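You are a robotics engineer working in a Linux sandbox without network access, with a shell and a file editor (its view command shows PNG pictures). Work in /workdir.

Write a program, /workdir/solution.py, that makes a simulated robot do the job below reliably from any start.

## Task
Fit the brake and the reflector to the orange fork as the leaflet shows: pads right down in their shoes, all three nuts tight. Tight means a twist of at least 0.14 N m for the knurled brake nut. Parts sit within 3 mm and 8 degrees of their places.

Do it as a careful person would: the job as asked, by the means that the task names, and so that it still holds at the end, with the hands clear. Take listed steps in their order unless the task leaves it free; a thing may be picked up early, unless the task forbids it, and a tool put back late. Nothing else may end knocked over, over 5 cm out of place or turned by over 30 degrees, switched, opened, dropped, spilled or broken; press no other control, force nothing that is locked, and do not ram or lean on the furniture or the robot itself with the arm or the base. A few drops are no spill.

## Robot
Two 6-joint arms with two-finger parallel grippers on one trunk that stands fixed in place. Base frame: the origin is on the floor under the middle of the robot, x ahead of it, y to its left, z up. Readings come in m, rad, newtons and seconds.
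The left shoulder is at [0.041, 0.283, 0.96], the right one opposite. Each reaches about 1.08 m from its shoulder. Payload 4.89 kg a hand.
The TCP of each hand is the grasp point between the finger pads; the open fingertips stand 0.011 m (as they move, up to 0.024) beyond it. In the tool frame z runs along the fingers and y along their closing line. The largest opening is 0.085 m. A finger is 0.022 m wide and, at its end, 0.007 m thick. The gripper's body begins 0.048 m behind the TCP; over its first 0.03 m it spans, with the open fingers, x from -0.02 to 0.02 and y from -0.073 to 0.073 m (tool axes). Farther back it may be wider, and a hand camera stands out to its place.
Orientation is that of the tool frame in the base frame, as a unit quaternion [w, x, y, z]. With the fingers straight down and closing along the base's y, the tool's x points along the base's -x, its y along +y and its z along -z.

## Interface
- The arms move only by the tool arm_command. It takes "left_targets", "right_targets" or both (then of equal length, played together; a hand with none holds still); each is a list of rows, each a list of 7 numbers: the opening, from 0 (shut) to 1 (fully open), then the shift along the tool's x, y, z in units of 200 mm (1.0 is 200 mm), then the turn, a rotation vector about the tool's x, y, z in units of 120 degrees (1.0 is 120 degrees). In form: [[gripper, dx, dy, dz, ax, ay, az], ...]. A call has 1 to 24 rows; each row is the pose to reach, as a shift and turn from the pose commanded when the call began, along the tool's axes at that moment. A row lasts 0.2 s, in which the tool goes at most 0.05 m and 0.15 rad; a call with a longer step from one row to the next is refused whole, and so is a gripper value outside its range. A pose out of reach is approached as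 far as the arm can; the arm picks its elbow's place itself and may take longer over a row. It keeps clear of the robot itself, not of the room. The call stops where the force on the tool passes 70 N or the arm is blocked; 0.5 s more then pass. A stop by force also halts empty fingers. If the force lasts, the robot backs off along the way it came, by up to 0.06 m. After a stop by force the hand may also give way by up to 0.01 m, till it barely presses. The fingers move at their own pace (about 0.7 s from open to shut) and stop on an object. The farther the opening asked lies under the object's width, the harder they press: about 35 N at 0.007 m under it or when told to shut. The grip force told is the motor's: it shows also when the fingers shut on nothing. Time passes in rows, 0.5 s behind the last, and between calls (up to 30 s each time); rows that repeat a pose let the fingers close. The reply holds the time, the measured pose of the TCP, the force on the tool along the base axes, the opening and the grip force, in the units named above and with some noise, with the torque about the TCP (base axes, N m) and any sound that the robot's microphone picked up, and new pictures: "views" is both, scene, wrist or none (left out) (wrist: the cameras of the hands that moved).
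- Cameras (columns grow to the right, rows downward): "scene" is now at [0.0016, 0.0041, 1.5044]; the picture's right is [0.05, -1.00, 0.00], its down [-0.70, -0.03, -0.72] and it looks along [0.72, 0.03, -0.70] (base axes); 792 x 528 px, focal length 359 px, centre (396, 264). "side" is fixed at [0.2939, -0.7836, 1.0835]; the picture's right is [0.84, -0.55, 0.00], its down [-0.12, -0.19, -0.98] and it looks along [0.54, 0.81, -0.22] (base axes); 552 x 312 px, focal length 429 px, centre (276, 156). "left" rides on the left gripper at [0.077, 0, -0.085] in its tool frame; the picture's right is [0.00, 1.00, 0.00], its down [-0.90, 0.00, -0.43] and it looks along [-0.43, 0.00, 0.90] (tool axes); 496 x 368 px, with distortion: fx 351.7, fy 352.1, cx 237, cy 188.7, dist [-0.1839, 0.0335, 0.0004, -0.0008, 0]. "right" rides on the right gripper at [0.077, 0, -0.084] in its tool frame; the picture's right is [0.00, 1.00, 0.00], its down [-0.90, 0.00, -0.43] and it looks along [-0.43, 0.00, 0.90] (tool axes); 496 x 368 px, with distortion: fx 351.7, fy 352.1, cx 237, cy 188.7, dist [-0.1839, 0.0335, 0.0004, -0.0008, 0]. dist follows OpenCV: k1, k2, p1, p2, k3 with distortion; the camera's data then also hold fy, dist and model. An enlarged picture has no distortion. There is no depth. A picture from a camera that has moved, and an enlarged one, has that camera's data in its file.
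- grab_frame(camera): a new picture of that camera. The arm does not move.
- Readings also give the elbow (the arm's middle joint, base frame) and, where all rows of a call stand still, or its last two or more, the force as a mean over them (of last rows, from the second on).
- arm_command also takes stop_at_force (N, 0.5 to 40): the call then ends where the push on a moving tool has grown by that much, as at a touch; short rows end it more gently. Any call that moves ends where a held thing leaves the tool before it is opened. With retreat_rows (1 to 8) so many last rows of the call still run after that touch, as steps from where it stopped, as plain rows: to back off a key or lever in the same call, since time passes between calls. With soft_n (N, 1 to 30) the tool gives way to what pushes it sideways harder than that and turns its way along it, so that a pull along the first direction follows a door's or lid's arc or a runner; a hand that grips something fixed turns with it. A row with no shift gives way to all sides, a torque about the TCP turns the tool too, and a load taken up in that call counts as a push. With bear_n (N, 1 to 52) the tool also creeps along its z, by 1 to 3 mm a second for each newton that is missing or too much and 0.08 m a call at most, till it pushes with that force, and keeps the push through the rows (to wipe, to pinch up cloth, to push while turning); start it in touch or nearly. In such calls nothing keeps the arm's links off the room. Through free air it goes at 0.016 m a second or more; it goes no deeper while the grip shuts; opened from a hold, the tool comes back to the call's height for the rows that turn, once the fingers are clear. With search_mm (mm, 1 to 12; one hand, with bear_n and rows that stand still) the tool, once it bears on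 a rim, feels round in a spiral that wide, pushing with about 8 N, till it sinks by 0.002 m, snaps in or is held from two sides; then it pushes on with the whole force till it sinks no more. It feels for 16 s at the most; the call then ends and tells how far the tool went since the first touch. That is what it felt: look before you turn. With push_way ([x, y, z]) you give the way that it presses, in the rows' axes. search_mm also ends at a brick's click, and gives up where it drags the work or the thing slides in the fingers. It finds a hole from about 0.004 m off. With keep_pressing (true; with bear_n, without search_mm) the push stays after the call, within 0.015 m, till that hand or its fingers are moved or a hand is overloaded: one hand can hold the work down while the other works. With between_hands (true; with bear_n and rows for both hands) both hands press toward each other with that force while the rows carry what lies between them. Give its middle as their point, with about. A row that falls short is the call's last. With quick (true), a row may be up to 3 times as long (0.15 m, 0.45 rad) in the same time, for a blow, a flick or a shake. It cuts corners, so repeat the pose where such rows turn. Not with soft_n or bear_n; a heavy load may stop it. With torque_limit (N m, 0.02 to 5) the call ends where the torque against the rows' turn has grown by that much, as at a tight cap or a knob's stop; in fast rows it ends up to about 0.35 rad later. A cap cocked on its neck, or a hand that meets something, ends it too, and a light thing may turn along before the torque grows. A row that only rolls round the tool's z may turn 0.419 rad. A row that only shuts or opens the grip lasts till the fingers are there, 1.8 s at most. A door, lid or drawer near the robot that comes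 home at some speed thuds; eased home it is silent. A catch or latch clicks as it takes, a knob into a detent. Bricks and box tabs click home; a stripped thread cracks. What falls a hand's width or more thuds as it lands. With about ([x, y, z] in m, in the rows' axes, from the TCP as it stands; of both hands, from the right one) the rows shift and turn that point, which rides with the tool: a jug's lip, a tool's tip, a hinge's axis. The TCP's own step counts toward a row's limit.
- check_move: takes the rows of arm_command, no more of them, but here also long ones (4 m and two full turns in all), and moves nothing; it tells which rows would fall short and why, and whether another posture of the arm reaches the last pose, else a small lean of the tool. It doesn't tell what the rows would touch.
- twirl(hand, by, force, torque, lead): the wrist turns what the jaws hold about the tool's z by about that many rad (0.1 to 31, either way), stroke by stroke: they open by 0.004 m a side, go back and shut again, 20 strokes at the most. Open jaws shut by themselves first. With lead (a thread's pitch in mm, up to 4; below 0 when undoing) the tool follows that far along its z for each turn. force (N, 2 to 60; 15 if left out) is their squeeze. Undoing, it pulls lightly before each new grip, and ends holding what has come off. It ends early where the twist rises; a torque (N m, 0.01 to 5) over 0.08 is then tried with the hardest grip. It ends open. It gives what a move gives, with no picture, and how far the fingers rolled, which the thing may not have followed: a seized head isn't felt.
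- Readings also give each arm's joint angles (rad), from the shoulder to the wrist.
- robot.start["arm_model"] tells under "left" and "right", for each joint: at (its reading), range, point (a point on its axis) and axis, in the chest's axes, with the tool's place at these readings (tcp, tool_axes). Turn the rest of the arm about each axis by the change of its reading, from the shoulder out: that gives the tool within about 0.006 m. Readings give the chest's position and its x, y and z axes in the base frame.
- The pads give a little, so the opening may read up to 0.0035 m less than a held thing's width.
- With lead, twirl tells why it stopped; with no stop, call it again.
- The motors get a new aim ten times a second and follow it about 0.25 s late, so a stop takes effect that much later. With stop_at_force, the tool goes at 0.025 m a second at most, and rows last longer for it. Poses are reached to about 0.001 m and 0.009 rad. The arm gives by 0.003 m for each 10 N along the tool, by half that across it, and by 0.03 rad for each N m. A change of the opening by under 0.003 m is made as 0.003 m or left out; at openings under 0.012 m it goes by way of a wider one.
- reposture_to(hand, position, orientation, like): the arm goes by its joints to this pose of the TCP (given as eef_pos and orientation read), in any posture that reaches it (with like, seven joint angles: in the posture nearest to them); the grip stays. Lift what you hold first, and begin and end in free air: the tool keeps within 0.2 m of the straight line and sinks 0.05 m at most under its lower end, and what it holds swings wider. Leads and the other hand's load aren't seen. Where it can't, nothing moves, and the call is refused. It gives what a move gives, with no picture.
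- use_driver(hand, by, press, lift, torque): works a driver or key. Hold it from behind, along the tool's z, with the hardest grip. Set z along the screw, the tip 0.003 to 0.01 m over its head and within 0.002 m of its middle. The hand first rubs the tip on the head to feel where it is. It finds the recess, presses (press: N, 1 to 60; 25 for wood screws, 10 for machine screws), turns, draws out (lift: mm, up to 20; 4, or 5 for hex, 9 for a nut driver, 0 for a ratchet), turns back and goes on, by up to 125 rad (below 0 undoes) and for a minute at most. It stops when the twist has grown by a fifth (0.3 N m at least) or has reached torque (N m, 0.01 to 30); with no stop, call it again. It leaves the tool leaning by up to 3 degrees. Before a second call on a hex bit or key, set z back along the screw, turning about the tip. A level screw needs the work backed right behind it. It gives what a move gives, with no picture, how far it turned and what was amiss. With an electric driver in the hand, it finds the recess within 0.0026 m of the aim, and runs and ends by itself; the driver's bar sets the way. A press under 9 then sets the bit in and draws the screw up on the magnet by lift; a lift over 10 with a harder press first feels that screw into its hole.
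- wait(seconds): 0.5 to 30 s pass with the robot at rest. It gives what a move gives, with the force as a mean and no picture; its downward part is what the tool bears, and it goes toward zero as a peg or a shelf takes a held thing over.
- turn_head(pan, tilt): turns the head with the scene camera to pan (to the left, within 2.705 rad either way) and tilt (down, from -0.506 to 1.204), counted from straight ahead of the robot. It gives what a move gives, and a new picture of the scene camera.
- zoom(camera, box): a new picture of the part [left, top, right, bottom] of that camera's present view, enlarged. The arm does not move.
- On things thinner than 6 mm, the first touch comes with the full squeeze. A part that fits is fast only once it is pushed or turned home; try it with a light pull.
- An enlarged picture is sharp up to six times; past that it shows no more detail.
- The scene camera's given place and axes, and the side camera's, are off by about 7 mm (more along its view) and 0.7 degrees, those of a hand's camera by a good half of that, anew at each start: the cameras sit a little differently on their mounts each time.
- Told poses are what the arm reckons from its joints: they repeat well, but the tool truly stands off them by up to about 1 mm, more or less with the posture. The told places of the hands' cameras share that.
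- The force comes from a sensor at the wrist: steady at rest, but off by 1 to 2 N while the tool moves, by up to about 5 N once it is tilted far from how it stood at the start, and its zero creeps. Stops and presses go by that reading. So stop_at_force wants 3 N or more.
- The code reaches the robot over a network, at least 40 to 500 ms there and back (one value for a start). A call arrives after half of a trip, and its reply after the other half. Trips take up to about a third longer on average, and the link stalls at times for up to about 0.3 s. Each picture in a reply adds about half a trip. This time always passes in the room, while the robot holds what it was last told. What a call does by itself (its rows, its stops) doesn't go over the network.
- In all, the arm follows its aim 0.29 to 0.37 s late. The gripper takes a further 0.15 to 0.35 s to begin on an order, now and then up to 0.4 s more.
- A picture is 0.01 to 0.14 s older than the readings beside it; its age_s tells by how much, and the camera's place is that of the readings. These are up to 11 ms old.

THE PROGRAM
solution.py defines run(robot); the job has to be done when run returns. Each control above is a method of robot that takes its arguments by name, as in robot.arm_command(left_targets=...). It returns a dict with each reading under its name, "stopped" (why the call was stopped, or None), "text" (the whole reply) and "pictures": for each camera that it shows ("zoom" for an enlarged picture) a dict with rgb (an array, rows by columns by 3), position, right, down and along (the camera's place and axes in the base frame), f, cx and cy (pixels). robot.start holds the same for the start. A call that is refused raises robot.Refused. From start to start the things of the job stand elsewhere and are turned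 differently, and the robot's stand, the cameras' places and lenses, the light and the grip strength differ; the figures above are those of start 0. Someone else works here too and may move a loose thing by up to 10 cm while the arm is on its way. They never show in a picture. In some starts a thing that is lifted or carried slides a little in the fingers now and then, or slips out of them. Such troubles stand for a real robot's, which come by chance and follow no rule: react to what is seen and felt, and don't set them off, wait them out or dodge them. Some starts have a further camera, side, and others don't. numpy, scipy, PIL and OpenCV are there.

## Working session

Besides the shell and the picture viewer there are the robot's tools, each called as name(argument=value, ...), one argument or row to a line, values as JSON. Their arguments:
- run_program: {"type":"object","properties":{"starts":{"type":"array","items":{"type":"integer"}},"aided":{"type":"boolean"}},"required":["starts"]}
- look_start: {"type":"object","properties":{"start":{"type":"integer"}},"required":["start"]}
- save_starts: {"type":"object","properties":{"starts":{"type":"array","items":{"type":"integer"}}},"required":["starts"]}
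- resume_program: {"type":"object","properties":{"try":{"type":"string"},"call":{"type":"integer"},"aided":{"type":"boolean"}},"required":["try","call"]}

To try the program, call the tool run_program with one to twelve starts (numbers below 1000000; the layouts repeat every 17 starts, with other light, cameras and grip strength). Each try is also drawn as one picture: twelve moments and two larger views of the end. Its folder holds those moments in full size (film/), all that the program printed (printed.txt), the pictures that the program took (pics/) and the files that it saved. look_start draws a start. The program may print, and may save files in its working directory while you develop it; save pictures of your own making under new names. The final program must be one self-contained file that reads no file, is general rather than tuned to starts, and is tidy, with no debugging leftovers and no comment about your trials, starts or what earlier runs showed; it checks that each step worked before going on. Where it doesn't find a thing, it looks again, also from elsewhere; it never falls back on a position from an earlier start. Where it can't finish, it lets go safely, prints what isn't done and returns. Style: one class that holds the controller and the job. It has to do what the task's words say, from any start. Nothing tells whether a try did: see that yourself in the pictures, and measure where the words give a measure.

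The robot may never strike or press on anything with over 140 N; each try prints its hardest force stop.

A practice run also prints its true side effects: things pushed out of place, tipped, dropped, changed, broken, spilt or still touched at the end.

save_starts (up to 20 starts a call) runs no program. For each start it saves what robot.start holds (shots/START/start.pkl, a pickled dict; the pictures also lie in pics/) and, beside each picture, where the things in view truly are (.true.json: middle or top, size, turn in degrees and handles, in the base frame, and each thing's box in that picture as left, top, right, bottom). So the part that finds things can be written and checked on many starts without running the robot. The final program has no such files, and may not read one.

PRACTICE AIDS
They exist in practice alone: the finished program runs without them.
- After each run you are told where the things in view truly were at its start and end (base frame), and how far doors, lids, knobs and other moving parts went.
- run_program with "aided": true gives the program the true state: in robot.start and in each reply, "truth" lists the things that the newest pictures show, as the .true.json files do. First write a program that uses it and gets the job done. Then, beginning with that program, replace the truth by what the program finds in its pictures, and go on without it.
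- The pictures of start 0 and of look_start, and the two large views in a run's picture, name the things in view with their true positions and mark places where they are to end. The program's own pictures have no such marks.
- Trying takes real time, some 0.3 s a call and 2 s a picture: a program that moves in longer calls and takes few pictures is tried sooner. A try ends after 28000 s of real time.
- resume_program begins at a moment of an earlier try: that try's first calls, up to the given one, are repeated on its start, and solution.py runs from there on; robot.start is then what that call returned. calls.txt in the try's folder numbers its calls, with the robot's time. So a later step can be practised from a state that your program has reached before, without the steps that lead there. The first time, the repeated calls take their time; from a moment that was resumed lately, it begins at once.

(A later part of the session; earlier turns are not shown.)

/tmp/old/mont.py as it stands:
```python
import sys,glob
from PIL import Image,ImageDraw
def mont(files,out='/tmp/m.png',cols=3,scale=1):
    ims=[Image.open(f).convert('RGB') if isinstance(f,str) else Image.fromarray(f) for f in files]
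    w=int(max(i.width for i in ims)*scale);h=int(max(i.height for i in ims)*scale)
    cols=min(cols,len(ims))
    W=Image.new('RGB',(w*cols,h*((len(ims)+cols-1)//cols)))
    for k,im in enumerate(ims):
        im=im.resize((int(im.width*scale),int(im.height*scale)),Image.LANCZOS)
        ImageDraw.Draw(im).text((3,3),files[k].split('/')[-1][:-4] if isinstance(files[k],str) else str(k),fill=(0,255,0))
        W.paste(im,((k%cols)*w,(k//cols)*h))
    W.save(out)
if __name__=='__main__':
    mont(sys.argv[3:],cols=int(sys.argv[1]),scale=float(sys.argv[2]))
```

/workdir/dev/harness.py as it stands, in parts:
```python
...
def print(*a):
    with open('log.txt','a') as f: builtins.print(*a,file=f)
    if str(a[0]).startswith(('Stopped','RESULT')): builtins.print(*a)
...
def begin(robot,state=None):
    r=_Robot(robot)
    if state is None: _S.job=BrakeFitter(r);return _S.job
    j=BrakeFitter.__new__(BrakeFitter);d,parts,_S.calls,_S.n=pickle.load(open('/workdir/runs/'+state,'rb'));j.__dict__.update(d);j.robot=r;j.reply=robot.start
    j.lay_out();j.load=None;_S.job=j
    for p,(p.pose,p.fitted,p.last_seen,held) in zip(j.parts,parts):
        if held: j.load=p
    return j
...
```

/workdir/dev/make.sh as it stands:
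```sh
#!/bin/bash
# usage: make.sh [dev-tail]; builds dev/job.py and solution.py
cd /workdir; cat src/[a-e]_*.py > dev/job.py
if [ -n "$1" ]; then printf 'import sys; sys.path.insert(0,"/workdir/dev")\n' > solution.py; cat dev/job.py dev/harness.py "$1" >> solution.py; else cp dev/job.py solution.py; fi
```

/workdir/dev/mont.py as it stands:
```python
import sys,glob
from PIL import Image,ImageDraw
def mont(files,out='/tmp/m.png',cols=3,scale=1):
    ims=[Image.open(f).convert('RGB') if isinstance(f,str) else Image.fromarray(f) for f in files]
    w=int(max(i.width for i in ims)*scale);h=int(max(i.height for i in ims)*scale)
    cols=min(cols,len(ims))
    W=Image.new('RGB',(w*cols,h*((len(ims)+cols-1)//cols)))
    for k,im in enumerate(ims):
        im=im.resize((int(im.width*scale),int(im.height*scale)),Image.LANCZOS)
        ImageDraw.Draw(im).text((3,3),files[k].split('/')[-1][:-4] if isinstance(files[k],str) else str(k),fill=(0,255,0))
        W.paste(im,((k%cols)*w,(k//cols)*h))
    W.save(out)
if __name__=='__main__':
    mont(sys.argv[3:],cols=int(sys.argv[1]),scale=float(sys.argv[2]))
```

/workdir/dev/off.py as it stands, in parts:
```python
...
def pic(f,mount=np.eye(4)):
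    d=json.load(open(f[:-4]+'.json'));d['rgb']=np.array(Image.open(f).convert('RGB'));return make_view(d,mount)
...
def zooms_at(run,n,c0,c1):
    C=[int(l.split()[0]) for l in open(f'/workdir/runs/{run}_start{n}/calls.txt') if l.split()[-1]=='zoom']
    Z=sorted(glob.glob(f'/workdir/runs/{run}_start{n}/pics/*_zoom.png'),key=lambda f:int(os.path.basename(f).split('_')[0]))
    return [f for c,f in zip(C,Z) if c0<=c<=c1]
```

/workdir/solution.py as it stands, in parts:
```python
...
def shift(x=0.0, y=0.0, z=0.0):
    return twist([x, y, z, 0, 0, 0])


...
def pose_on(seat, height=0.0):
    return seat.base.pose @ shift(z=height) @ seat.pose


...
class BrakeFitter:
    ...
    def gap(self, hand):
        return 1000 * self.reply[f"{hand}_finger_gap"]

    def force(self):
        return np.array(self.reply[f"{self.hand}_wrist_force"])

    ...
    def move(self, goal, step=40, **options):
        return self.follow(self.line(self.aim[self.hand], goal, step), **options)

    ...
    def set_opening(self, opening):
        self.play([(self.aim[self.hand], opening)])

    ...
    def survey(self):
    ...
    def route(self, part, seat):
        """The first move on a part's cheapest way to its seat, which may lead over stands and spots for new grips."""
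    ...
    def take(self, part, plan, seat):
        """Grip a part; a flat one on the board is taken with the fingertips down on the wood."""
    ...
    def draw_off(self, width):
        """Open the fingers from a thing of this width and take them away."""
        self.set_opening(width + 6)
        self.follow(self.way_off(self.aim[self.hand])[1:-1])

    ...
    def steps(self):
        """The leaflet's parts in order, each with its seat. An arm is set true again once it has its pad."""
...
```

```bash
cd /workdir; cp solution_044.py solution.py; for s in 561 524 558 554; do echo == $s; grep -E '^X' runs/045_start$s/log.txt | cut -c1-300; done
```

```text
== 561
X h 6.2 0 -15 lean 6 swing 40
X at 2075 grip 21.6
X slow 75:-1 78:2 81:2 84:2 86:-1 89:1 92:1 95:0 98:1 100:2 103:0 106:0 108:3 111:0 117:0 119:1 119:5 119:1 120:4 122:2 123:7 125:12 127:12 129:14 129:13
X slow 129:-6 129:5 129:10 129:13 130:13 130:9 130:6 130:9 130:5 130:1 130:2
X round 0.7 131 [-90.0, -90.0]
X round 1.2 131 [-90.0, -90.0]
X round 0.8 132 [-90.0, -90.0]
X round 0.4 132 [-90.0, -90.0]
X held 0.124 133
X more 133 [-91.0, -90.0]
X more 134 [-91.0, -90.0]
X more 135 [-91.0, -90.0]
X more 136 [-91.0, -90.0]
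X quick 136 [-91.0, -90.0] [ 2.  -1.2  0.8]
X quick 136 [-91.0, -90.0] [ 0.8 -1.5  0.7]
== 524
X h 6.5 0 -131 lean 6 swing 40
X at 2074 grip 22.6
X slow 74:0 77:-1 80:-1 83:1 86:1 89:-1 92:0 95:1 97:2 100:2 103:2 106:1 109:1 111:2 114:0 116:2 118:4 120:6 123:5 125:8 127:11 129:12 130:11 132:15 132:10
X slow 132:-2 132:5 132:11 132:14 133:9 133:10 133:9 133:4 133:5 133:1 133:-1
X round 0.7 134 [-90.0, -90.0]
X round 1.2 135 [-90.0, -90.0]
X round 0.8 135 [-90.0, -90.0]
X round 0.4 136 [-90.0, -90.0]
X held 0.124 136
X more 136 [-90.0, -90.0]
X more 140 [-90.0, -90.0]
X more 140 [-90.0, -90.0]
X more 141 [-91.0, -90.0]
X quick 141 [-91.0, -90.0] [-1.6  1.   0.9]
X quick 141 [-91.0, -90.0] [-2.3  0.2  0.2]
== 558
X h 5.3 0 -45 lean 6 swing 40
X at 2075 grip 35.5
X slow 75:0 78:1 81:2 84:0 87:4 90:0 93:-1 96:3 99:0 102:2 105:3 108:4 111:3 116:5 116:7 119:1 122:10 125:13 126:15 127:12 127:15 128:15 130:18 132:23 133:22
X slow 133:-3 134:9 134:9 134:16 134:13 135:24 136:27 137:28 137:24 137:20 137:19 137:17 137:11 138:10 138:17 138:20 138:24 138:28 138:26 138:21
X round 0.7 140 [-91.0, -90.0]
X round 1.2 142 [-91.0, -90.0]
X round 0.8 144 [-92.0, -90.0]
X round 0.4 144 [-92.0, -90.0]
X held 0.274 145
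X more 146 [-92.0, -90.0]
X more 148 [-92.0, -90.0]
X more 149 [-92.0, -90.0]
X more 150 [-92.0, -90.0]
X quick 151 [-92.0, -90.0] [ 0.4  0.9 -0.2]
X quick 152 [-93.0, -90.0] [ 0.6 -0.7 -4.1]
== 554
X h 6.2 0 168 lean 30 swing 40
X at 2075 grip 36.5
X slow 76:-2 79:-2 81:0 84:2 87:2 91:1 94:0 97:-1 99:2 102:2 106:5 109:3 111:2 118:5 121:5 124:11 127:11 130:16 133:18 136:23 137:24 138:24 138:18 138:14 138:10
X slow 138:-1 138:21 138:15
X round 0.7 142 [-91.0, -90.0]
X round 1.2 144 [-91.0, -90.0]
X round 0.8 145 [-91.0, -90.0]
X round 0.4 146 [-91.0, -90.0]
X held 0.257 146
X more 147 [-92.0, -90.0]
X more 149 [-92.0, -90.0]
X more 150 [-92.0, -90.0]
X more 151 [-92.0, -90.0]
X quick 152 [-92.0, -90.0] [-1.1  1.3  1.2]
X quick 153 [-92.0, -90.0] [-0.7  1.9  1.2]
```

View /tmp/a.png

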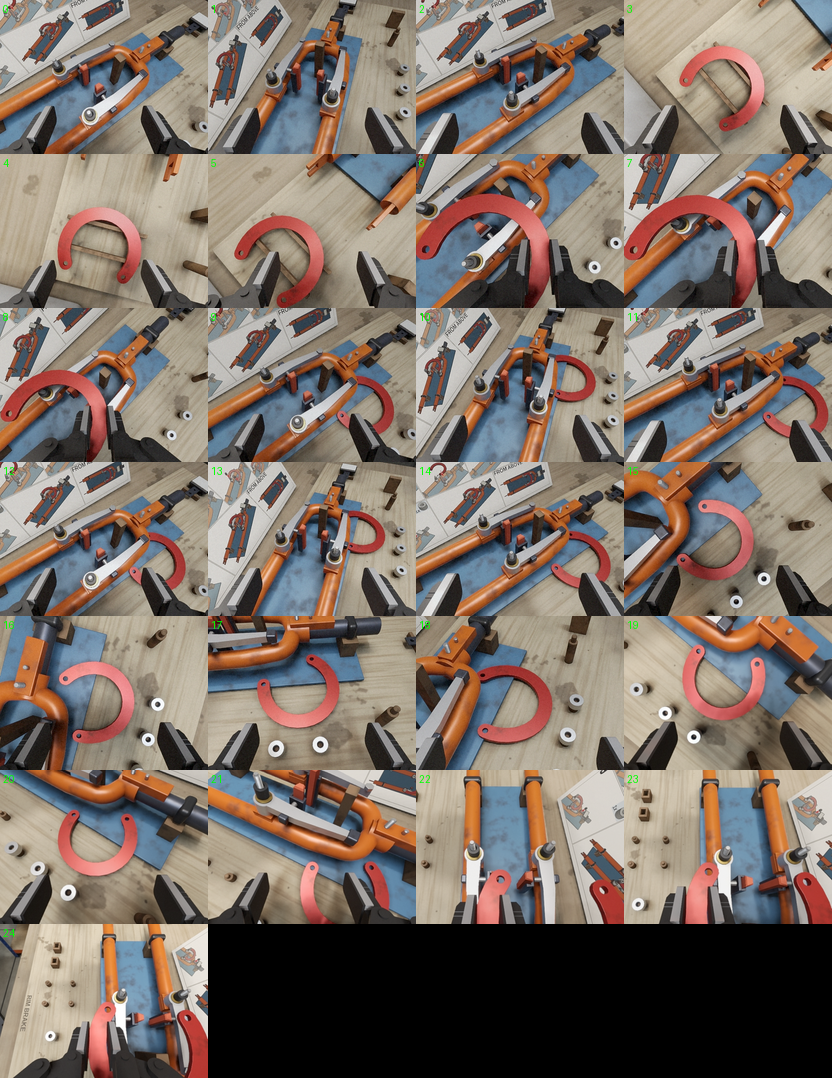

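View /tmp/b.png

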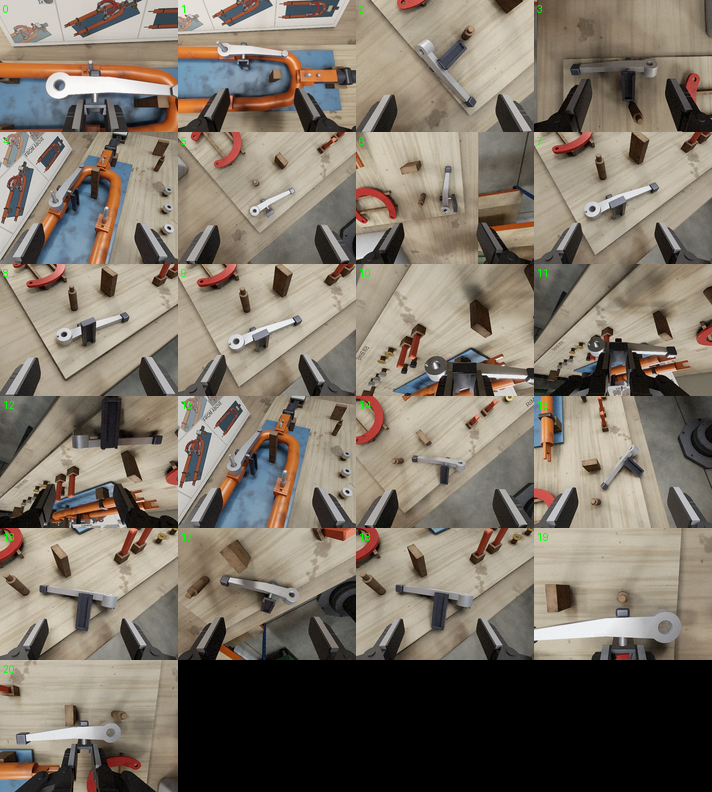

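```bash
cd /workdir/dev; sed -n 540,586p ../runs/044_start623/calls.txt | awk '{printf "%s:%s:%s ", $1,$2,substr($4,1,1)}'; echo; for n in 572 589 606 640; do echo; done; python3 - <<'EOF'
from off import *
ims=[]
for n,c0,c1,k in ((623,544,558,1),(559,398,447,3),(561,120,171,3),(606,118,169,3)):
    Z=zooms_at('044',n,c0,c1)[::k][:6];Z+=Z[-1:]*(6-len(Z))
    ims+=[(255*(pic(f).rgb/255.)**.75).astype('u1') for f in Z]
mont(ims,cols=6,scale=.45)
EOF
```

```text
540:1248.0:a 541:1250.1:a 542:1250.7:z 543:1252.3:a 544:1252.7:z 545:1258.3:a 546:1262.0:a 547:1262.4:z 548:1265.1:a 549:1265.5:z 550:1267.3:a 551:1267.8:z 552:1270.6:a 553:1272.3:a 554:1275.1:a 555:1277.6:a 556:1279.7:a 557:1281.5:a 558:1284.9:a 559:1285.3:z 560:1288.5:a 561:1289.0:z 562:1292.3:a 563:1292.7:z 564:1297.8:a 565:1298.2:z 566:1300.9:a 567:1301.3:z 568:1304.0:a 569:1304.4:z 570:1306.8:a 571:1308.5:a 572:1311.2:a 573:1312.9:a 574:1314.5:a 575:1318.7:a 576:1319.2:z 577:1321.9:a 578:1322.5:z 579:1323.1:z 580:1328.7:a 581:1330.4:a 582:1334.6:a 583:1336.3:a 584:1338.3:a 585:1341.0:a 586:1341.4:z 
```

View /tmp/m.png

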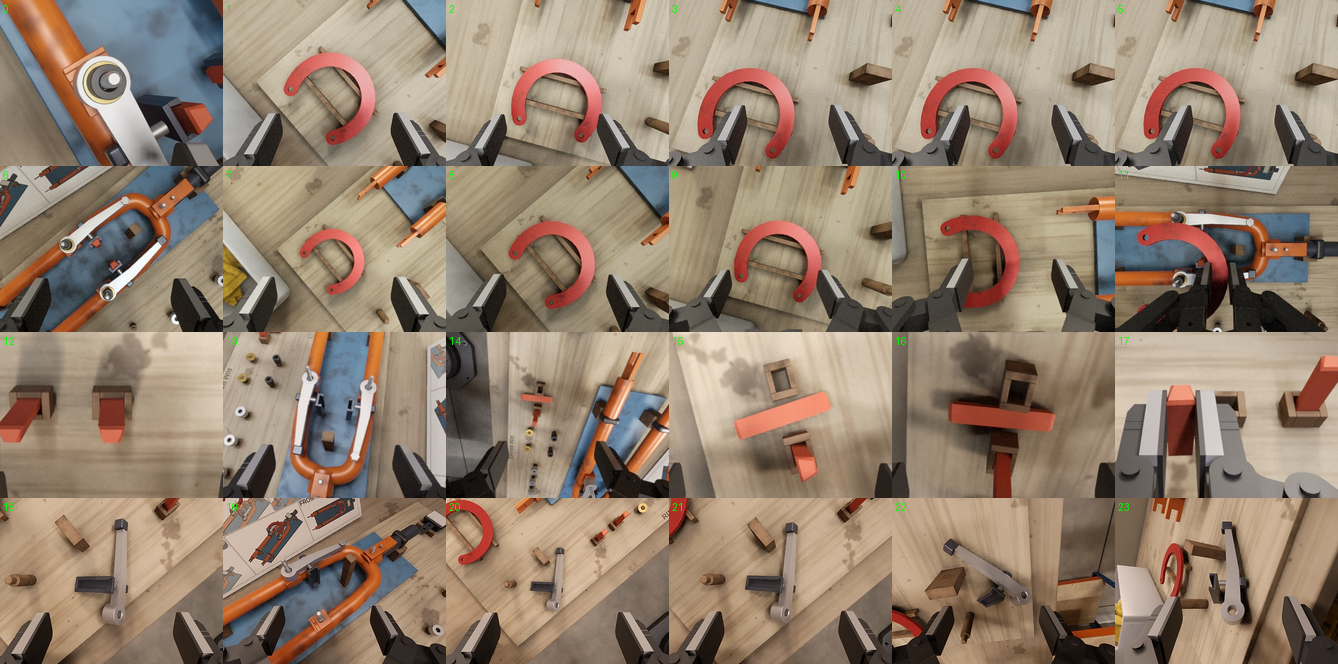

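```bash
cd /workdir; cat > dev/y11.py <<'EOF'
def run(robot):
    j=begin(robot);st=j.steps();j.survey();b=j.booster
    for p,s in st:
        if p is b: seat=s;break
        p.pose=pose_on(s)
    _o=j.set_opening
    def so(o):
        try: _o(o)
        except RuntimeError as e:
            print('X STOP',o,str(e)[:90],round(j.gap(j.hand),1),j.force(),j.reply[j.hand+'_grasp_force']);so(o)
    j.set_opening=so;plan=j.route(b,seat);t0=time.time()
    while time.time()-t0<330:
        try:
            j.take(b,plan,seat);G=[round(j.gap(j.hand),1)];j.load=None;a=j.aim[j.hand]
            j.move(shift(z=8)@a);G.append(round(j.gap(j.hand),1));j.move(a,4);j.set_opening(24.5)
            for d in (-1.5,1.5,0):
                j.move(a@shift(y=d));j.set_opening(0);G.append(round(j.gap(j.hand),1));j.set_opening(24.5)
            print('X gaps',G);j.draw_off(18.5)
        except RuntimeError as e: print('X ERR',e);break
EOF
dev/make.sh dev/y11.py; python3 -m py_compile solution.py && echo ok
```

```text
ok
```

run_program(
  starts=[623,555,572],
  aided=true,
)

```text
start 623: the program ran to its end; ended at 460 s after 244 calls; force stops 0; side effects: none; picture: runs/046_start623/film.png
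truly, at the start (base frame, m): cradle brake arm middle [0.826, 0.404, 0.743], turned 179.0 degrees; clamp brake arm middle [0.745, -0.298, 0.741], turned -128.0 degrees; brake pad middle [0.81, 0.18, 0.769], turned -90.0 degrees; boss washer middle [0.8, 0.08, 0.752], turned -90.0 degrees; booster sleeve middle [0.855, 0.08, 0.757], turned -90.0 degrees; brake pad middle [0.81, 0.135, 0.769], turned -90.0 degrees; boss washer middle [0.8, 0.032, 0.752], turned -90.0 degrees; booster sleeve middle [0.855, 0.032, 0.757], turned -90.0 degrees; brake booster middle [0.985, 0.359, 0.753], turned -90.0 degrees; white reflector middle [0.985, -0.343, 0.754], turned -90.0 degrees; knurled brake nut middle [0.825, -0.035, 0.756], turned -90.0 degrees; knurled brake nut middle [0.825, -0.085, 0.756], turned -90.0 degrees; knurled brake nut middle [0.825, -0.135, 0.756], turned -90.0 degrees
truly, at the end (base frame, m): cradle brake arm middle [0.826, 0.404, 0.743], turned 179.0 degrees; clamp brake arm middle [0.745, -0.298, 0.741], turned -128.0 degrees; brake pad middle [0.81, 0.18, 0.769], turned -90.0 degrees; boss washer middle [0.8, 0.08, 0.752], turned -90.0 degrees; booster sleeve middle [0.855, 0.08, 0.757], turned -90.0 degrees; brake pad middle [0.81, 0.135, 0.769], turned -90.0 degrees; boss washer middle [0.8, 0.032, 0.752], turned -90.0 degrees; booster sleeve middle [0.855, 0.032, 0.757], turned -90.0 degrees; brake booster middle [0.971, 0.351, 0.753], turned -88.0 degrees; white reflector middle [0.985, -0.343, 0.754], turned -90.0 degrees; knurled brake nut middle [0.825, -0.035, 0.756], turned -90.0 degrees; knurled brake nut middle [0.825, -0.085, 0.756], turned -90.0 degrees; knurled brake nut middle [0.825, -0.135, 0.756], turned -90.0 degrees; yellow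 jersey middle [1.15, 0.576, 0.769], its own corners (two of the hem, then the upper outer ends) [[1.155, 0.656, 0.736], [1.173, 0.58, 0.735], [1.052, 0.559, 0.735], [1.223, 0.636, 0.737]], the middle of its top edge [1.097, 0.484, 0.736], 17% lying open; laundry crate middle [1.14, 0.585, 0.775], turned 180.0 degrees; brake board middle [0.91, 0.015, 0.759], turned -90.0 degrees

start 555: the program ran to its end; ended at 465 s after 294 calls; force stops 0; side effects: none; picture: runs/046_start555/film.png
truly, at the start (base frame, m): cradle brake arm middle [0.826, 0.404, 0.743], turned 179.0 degrees; clamp brake arm middle [0.745, -0.298, 0.741], turned -128.0 degrees; brake pad middle [0.81, 0.18, 0.769], turned -90.0 degrees; booster sleeve middle [0.855, 0.08, 0.757], turned -90.0 degrees; brake pad middle [0.81, 0.135, 0.769], turned -90.0 degrees; booster sleeve middle [0.855, 0.032, 0.757], turned -90.0 degrees; brake booster middle [0.985, 0.359, 0.753], turned -90.0 degrees; white reflector middle [0.985, -0.343, 0.754], turned -90.0 degrees; knurled brake nut middle [0.825, -0.035, 0.756], turned -90.0 degrees; knurled brake nut middle [0.825, -0.085, 0.756], turned -90.0 degrees; knurled brake nut middle [0.825, -0.135, 0.756], turned -90.0 degrees
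truly, at the end (base frame, m): cradle brake arm middle [0.826, 0.404, 0.743], turned 179.0 degrees; clamp brake arm middle [0.745, -0.298, 0.741], turned -128.0 degrees; brake pad middle [0.81, 0.18, 0.769], turned -90.0 degrees; booster sleeve middle [0.855, 0.08, 0.757], turned -90.0 degrees; brake pad middle [0.81, 0.135, 0.769], turned -90.0 degrees; booster sleeve middle [0.855, 0.032, 0.757], turned -90.0 degrees; brake booster middle [0.964, 0.35, 0.753], turned -85.0 degrees; white reflector middle [0.985, -0.343, 0.754], turned -90.0 degrees; knurled brake nut middle [0.825, -0.035, 0.756], turned -90.0 degrees; knurled brake nut middle [0.825, -0.085, 0.756], turned -90.0 degrees; knurled brake nut middle [0.825, -0.135, 0.756], turned -90.0 degrees; yellow jersey middle [1.15, 0.576, 0.769], its own corners (two of the hem, then the upper outer ends) [[1.155, 0.656, 0.736], [1.173, 0.58, 0.735], [1.052, 0.559, 0.735], [1.223, 0.636, 0.737]], the middle of its top edge [1.097, 0.484, 0.736], 17% lying open; laundry crate middle [1.14, 0.585, 0.775], turned 180.0 degrees; brake board middle [0.91, 0.015, 0.759], turned -90.0 degrees; fork jig middle [0.985, 0.012, 0.793], turned -90.0 degrees

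start 572: the program ran to its end; ended at 461 s after 246 calls; force stops 0; side effects: none; picture: runs/046_start572/film.png
truly, at the start (base frame, m): cradle brake arm middle [0.826, 0.404, 0.743], turned 179.0 degrees; clamp brake arm middle [0.745, -0.298, 0.741], turned -128.0 degrees; brake pad middle [0.81, 0.18, 0.769], turned -90.0 degrees; boss washer middle [0.8, 0.08, 0.752], turned -90.0 degrees; booster sleeve middle [0.855, 0.08, 0.757], turned -90.0 degrees; brake pad middle [0.81, 0.135, 0.769], turned -90.0 degrees; boss washer middle [0.8, 0.032, 0.752], turned -90.0 degrees; booster sleeve middle [0.855, 0.032, 0.757], turned -90.0 degrees; brake booster middle [0.985, 0.359, 0.753], turned -90.0 degrees; white reflector middle [0.985, -0.343, 0.754], turned -90.0 degrees; knurled brake nut middle [0.825, -0.035, 0.756], turned -90.0 degrees; knurled brake nut middle [0.825, -0.085, 0.756], turned -90.0 degrees; knurled brake nut middle [0.825, -0.135, 0.756], turned -90.0 degrees
truly, at the end (base frame, m): cradle brake arm middle [0.826, 0.404, 0.743], turned 179.0 degrees; clamp brake arm middle [0.745, -0.298, 0.741], turned -128.0 degrees; brake pad middle [0.81, 0.18, 0.769], turned -90.0 degrees; boss washer middle [0.8, 0.08, 0.752], turned -90.0 degrees; brake pad middle [0.81, 0.135, 0.769], turned -90.0 degrees; boss washer middle [0.8, 0.032, 0.752], turned -90.0 degrees; booster sleeve middle [0.855, 0.032, 0.757], turned -90.0 degrees; brake booster middle [0.967, 0.376, 0.751], turned -52.0 degrees; white reflector middle [0.985, -0.343, 0.754], turned -90.0 degrees; knurled brake nut middle [0.825, -0.035, 0.756], turned -90.0 degrees; knurled brake nut middle [0.825, -0.085, 0.756], turned -90.0 degrees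; knurled brake nut middle [0.825, -0.135, 0.756], turned -90.0 degrees; yellow jersey middle [1.15, 0.576, 0.769], its own corners (two of the hem, then the upper outer ends) [[1.155, 0.656, 0.736], [1.173, 0.58, 0.735], [1.052, 0.559, 0.735], [1.223, 0.636, 0.737]], the middle of its top edge [1.097, 0.484, 0.736], 17% lying open; laundry crate middle [1.14, 0.585, 0.775], turned 180.0 degrees; brake board middle [0.91, 0.015, 0.759], turned -90.0 degrees; fork jig middle [0.985, 0.012, 0.793], turned -90.0 degrees
```

```bash
cd /workdir; cp solution_044.py solution.py; for s in 623 555 572; do echo == $s; grep -E '^X|route' runs/046_start$s/log.txt | cut -c1-200; done; grep -h -B1 -A1 "row 1.*held thing" runs/0[34][03]_start*/log.txt | cut -c1-170 | head -30
```

```text
== 623
50 t=110 route booster: cost 3.60 left w18.5 seat fork g[ 47. -47.  14.] [lean 37 az -75 camz 0.6 spare 85][lean 37 az -75 camz 0.6 spare 29] (1s)
X gaps [17.7, 17.7, 17.7, 17.7, 17.7]
X gaps [17.7, 17.7, 17.7, 17.7, 17.7]
X gaps [17.7, 17.7, 17.7, 17.7, 17.7]
X gaps [17.7, 17.7, 17.7, 17.7, 17.7]
X gaps [17.7, 17.7, 17.7, 17.7, 17.7]
X gaps [17.7, 17.7, 17.7, 17.7, 17.7]
X gaps [17.7, 17.7, 17.7, 17.7, 17.7]
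X gaps [17.7, 17.7, 17.7, 17.7, 17.7]
== 555
50 t=94 route booster: cost 3.60 left w18.5 seat fork g[ 47. -47.  14.] [lean 37 az -75 camz 0.6 spare 84][lean 37 az -75 camz 0.6 spare 29] (1s)
X gaps [17.6, 17.6, 17.6, 17.2, 17.6]
X gaps [17.6, 17.6, 17.2, 17.2, 17.2]
X gaps [17.2, 17.2, 17.2, 17.6, 17.6]
X STOP 0 stopped in row 1 (left hand): the held thing left the tool; the commanded pose is now the  0.0 [1.9 0.3 1.3] 17.3
X gaps [0.0, 0.0, 0.0, 0.0, 0.0]
X gaps [17.6, 17.6, 17.6, 16.8, 17.6]
X gaps [17.6, 17.6, 17.6, 17.6, 17.6]
X gaps [17.6, 17.6, 17.6, 17.6, 17.6]
X gaps [17.6, 17.6, 17.6, 17.6, 17.6]
X gaps [17.6, 17.6, 17.6, 17.6, 17.6]
X gaps [17.6, 17.6, 17.6, 16.8, 17.6]
== 572
50 t=108 route booster: cost 3.64 left w18.5 seat fork g[ 47. -47.  10.] [lean 37 az -75 camz 0.6 spare 85][lean 37 az -75 camz 0.6 spare 31] (1s)
X gaps [17.6, 17.6, 17.6, 17.6, 17.6]
X gaps [17.2, 17.2, 17.6, 17.6, 17.2]
X gaps [17.6, 17.6, 17.6, 17.6, 17.6]
X gaps [17.6, 17.6, 17.6, 17.6, 17.6]
X gaps [17.6, 17.6, 17.6, 17.6, 17.6]
X gaps [17.6, 17.6, 17.6, 17.6, 17.6]
X gaps [17.6, 17.6, 17.6, 17.6, 17.6]
X gaps [17.6, 17.6, 17.6, 17.6, 17.6]
  STOP call 332: stopped in row 15 (left hand): the force on the tool changed by as much as was asked; the commanded pose now l
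  STOP call 338: stopped in row 1 (left hand): the held thing left the tool; the commanded pose is now the measured one
RESULT lean 20 ac 11 press 6 op 0 d -2 {}: roll -0.1 z -0.4 -0.5 1.0 F -0.2 5.7 6.5 gaps [ 0. -1.] 12.5 [-35. -84.   0.] [1. 1. 0.] 180
--
  STOP call 356: stopped in row 17 (left hand): the force on the tool changed by as much as was asked; the commanded pose now l
  STOP call 362: stopped in row 1 (left hand): the held thing left the tool; the commanded pose is now the measured one
RESULT lean 30 ac 11 press 6 op 0 d 0 {}: roll -0.1 z -0.5 -0.7 1.0 F 1.0 6.0 7.7 gaps [ 0. -1.] 12.2 [-34. -83.   0.] [0. 0. 0.] 180
--
  STOP call 382: stopped in row 17 (left hand): the force on the tool changed by as much as was asked; the commanded pose now l
  STOP call 388: stopped in row 1 (left hand): the held thing left the tool; the commanded pose is now the measured one
RESULT lean 30 ac 11 press 6 op 0 d -1.5 {}: roll -0.1 z -0.6 -0.7 0.6 F 0.7 5.1 6.8 gaps [ 0. -1.] 12.1 [-34. -83.   0.] [ 1. -0. -0.] 180
--
  STOP call 407: stopped in row 16 (left hand): the force on the tool changed by as much as was asked; the commanded pose now l
  STOP call 413: stopped in row 1 (left hand): the held thing left the tool; the commanded pose is now the measured one
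RESULT lean 45 ac 11 press 6 op 0 d 0 {}: roll -0.2 z -0.7 -0.6 1.0 F 1.6 4.2 6.5 gaps [ 0. -1.] 12.3 [-30. -83.   0.] [-0. -2. -0.] 180
--
  STOP call 488: stopped in row 17 (left hand): the force on the tool changed by as much as was asked; the commanded pose now l
  STOP call 493: stopped in row 1 (left hand): the held thing left the tool; the commanded pose is now the measured one
RESULT lean 52 ac 11 press 6 op 0 d 1 {}: roll 0.1 z -0.7 -0.9 -0.8 F 0.3 4.1 3.8 gaps [ 0. -1.] 12.7 [-30. -91.   0.] [ -5. -22.  -0.] 180
--
475 t=1027 slide : False gap 13.7 F [ 0.2  1.3 -0.6] h 22.3 (12s)
  STOP call 476: stopped in row 1 (left hand): the held thing left the tool; the commanded pose is now the measured one
476 t=1028 TROUBLE in line_up: the nut is not where it should be
```

```bash
cd /workdir; cmp solution.py solution_044.py && echo same; wc solution.py; ls; ls dev | head -100; cat dev/make.sh
```

```text
same
 1672 11035 88259 solution.py
__pycache__
dev
pics
runs
shots
solution.py
solution_034.py
solution_037.py
solution_043.py
solution_044.py
src
src_ctx10a
src_ctx10b
src_ctx11a
src_ctx11b
src_ctx12
src_ctx3
src_ctx4
src_ctx6a
src_ctx7a
src_ctx7b
src_ctx8a
src_ctx8b
src_ctx9a
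src_ctx9b
start0
__pycache__
b1.py
b2.py
ba.py
cover.py
dbg1.py
dbg2.py
dbg3.py
dropcheck.py
e1.py
e2.py
e3.py
e4.py
e5.py
e6.py
e7.py
e8.py
ed.py
edge.py
ep2.py
eps.py
full.py
go.py
grips.py
hard.py
harness.py
heights.py
job.py
job028.py
kin.py
lg.sh
lib.py
make.sh
marg.py
meas.py
mem.py
mlcheck.py
mlset.pkl
mlset.py
mont.py
off.py
pat.py
pk.sh
plancheck.py
quick.py
r67.py
shapes1.py
shapes2.py
shapes3.py
sitecheck.py
slides.py
spotcheck.py
sq.sh
sr.sh
srcheck.py
sub.py
t1.py
tr.sh
tries.py
v1.py
v10.py
v2.py
v3.py
v4.py
v5.py
v6.py
v7.py
v8.py
v9.py
w1.py
wl.sh
x1.py
x2.py
x3.py
x4.py
x5.py
x6.py
y1.py
y10.py
y11.py
y2.py
y3.py
y4.py
y5.py
y6.py
y7.py
y8.py
y9.py
z1.py
z2.py
z3.py
#!/bin/bash
# usage: make.sh [dev-tail]; builds dev/job.py and solution.py
cd /workdir; cat src/[a-e]_*.py > dev/job.py
if [ -n "$1" ]; then printf 'import sys; sys.path.insert(0,"/workdir/dev")\n' > solution.py; cat dev/job.py dev/harness.py "$1" >> solution.py; else cp dev/job.py solution.py; fi
```

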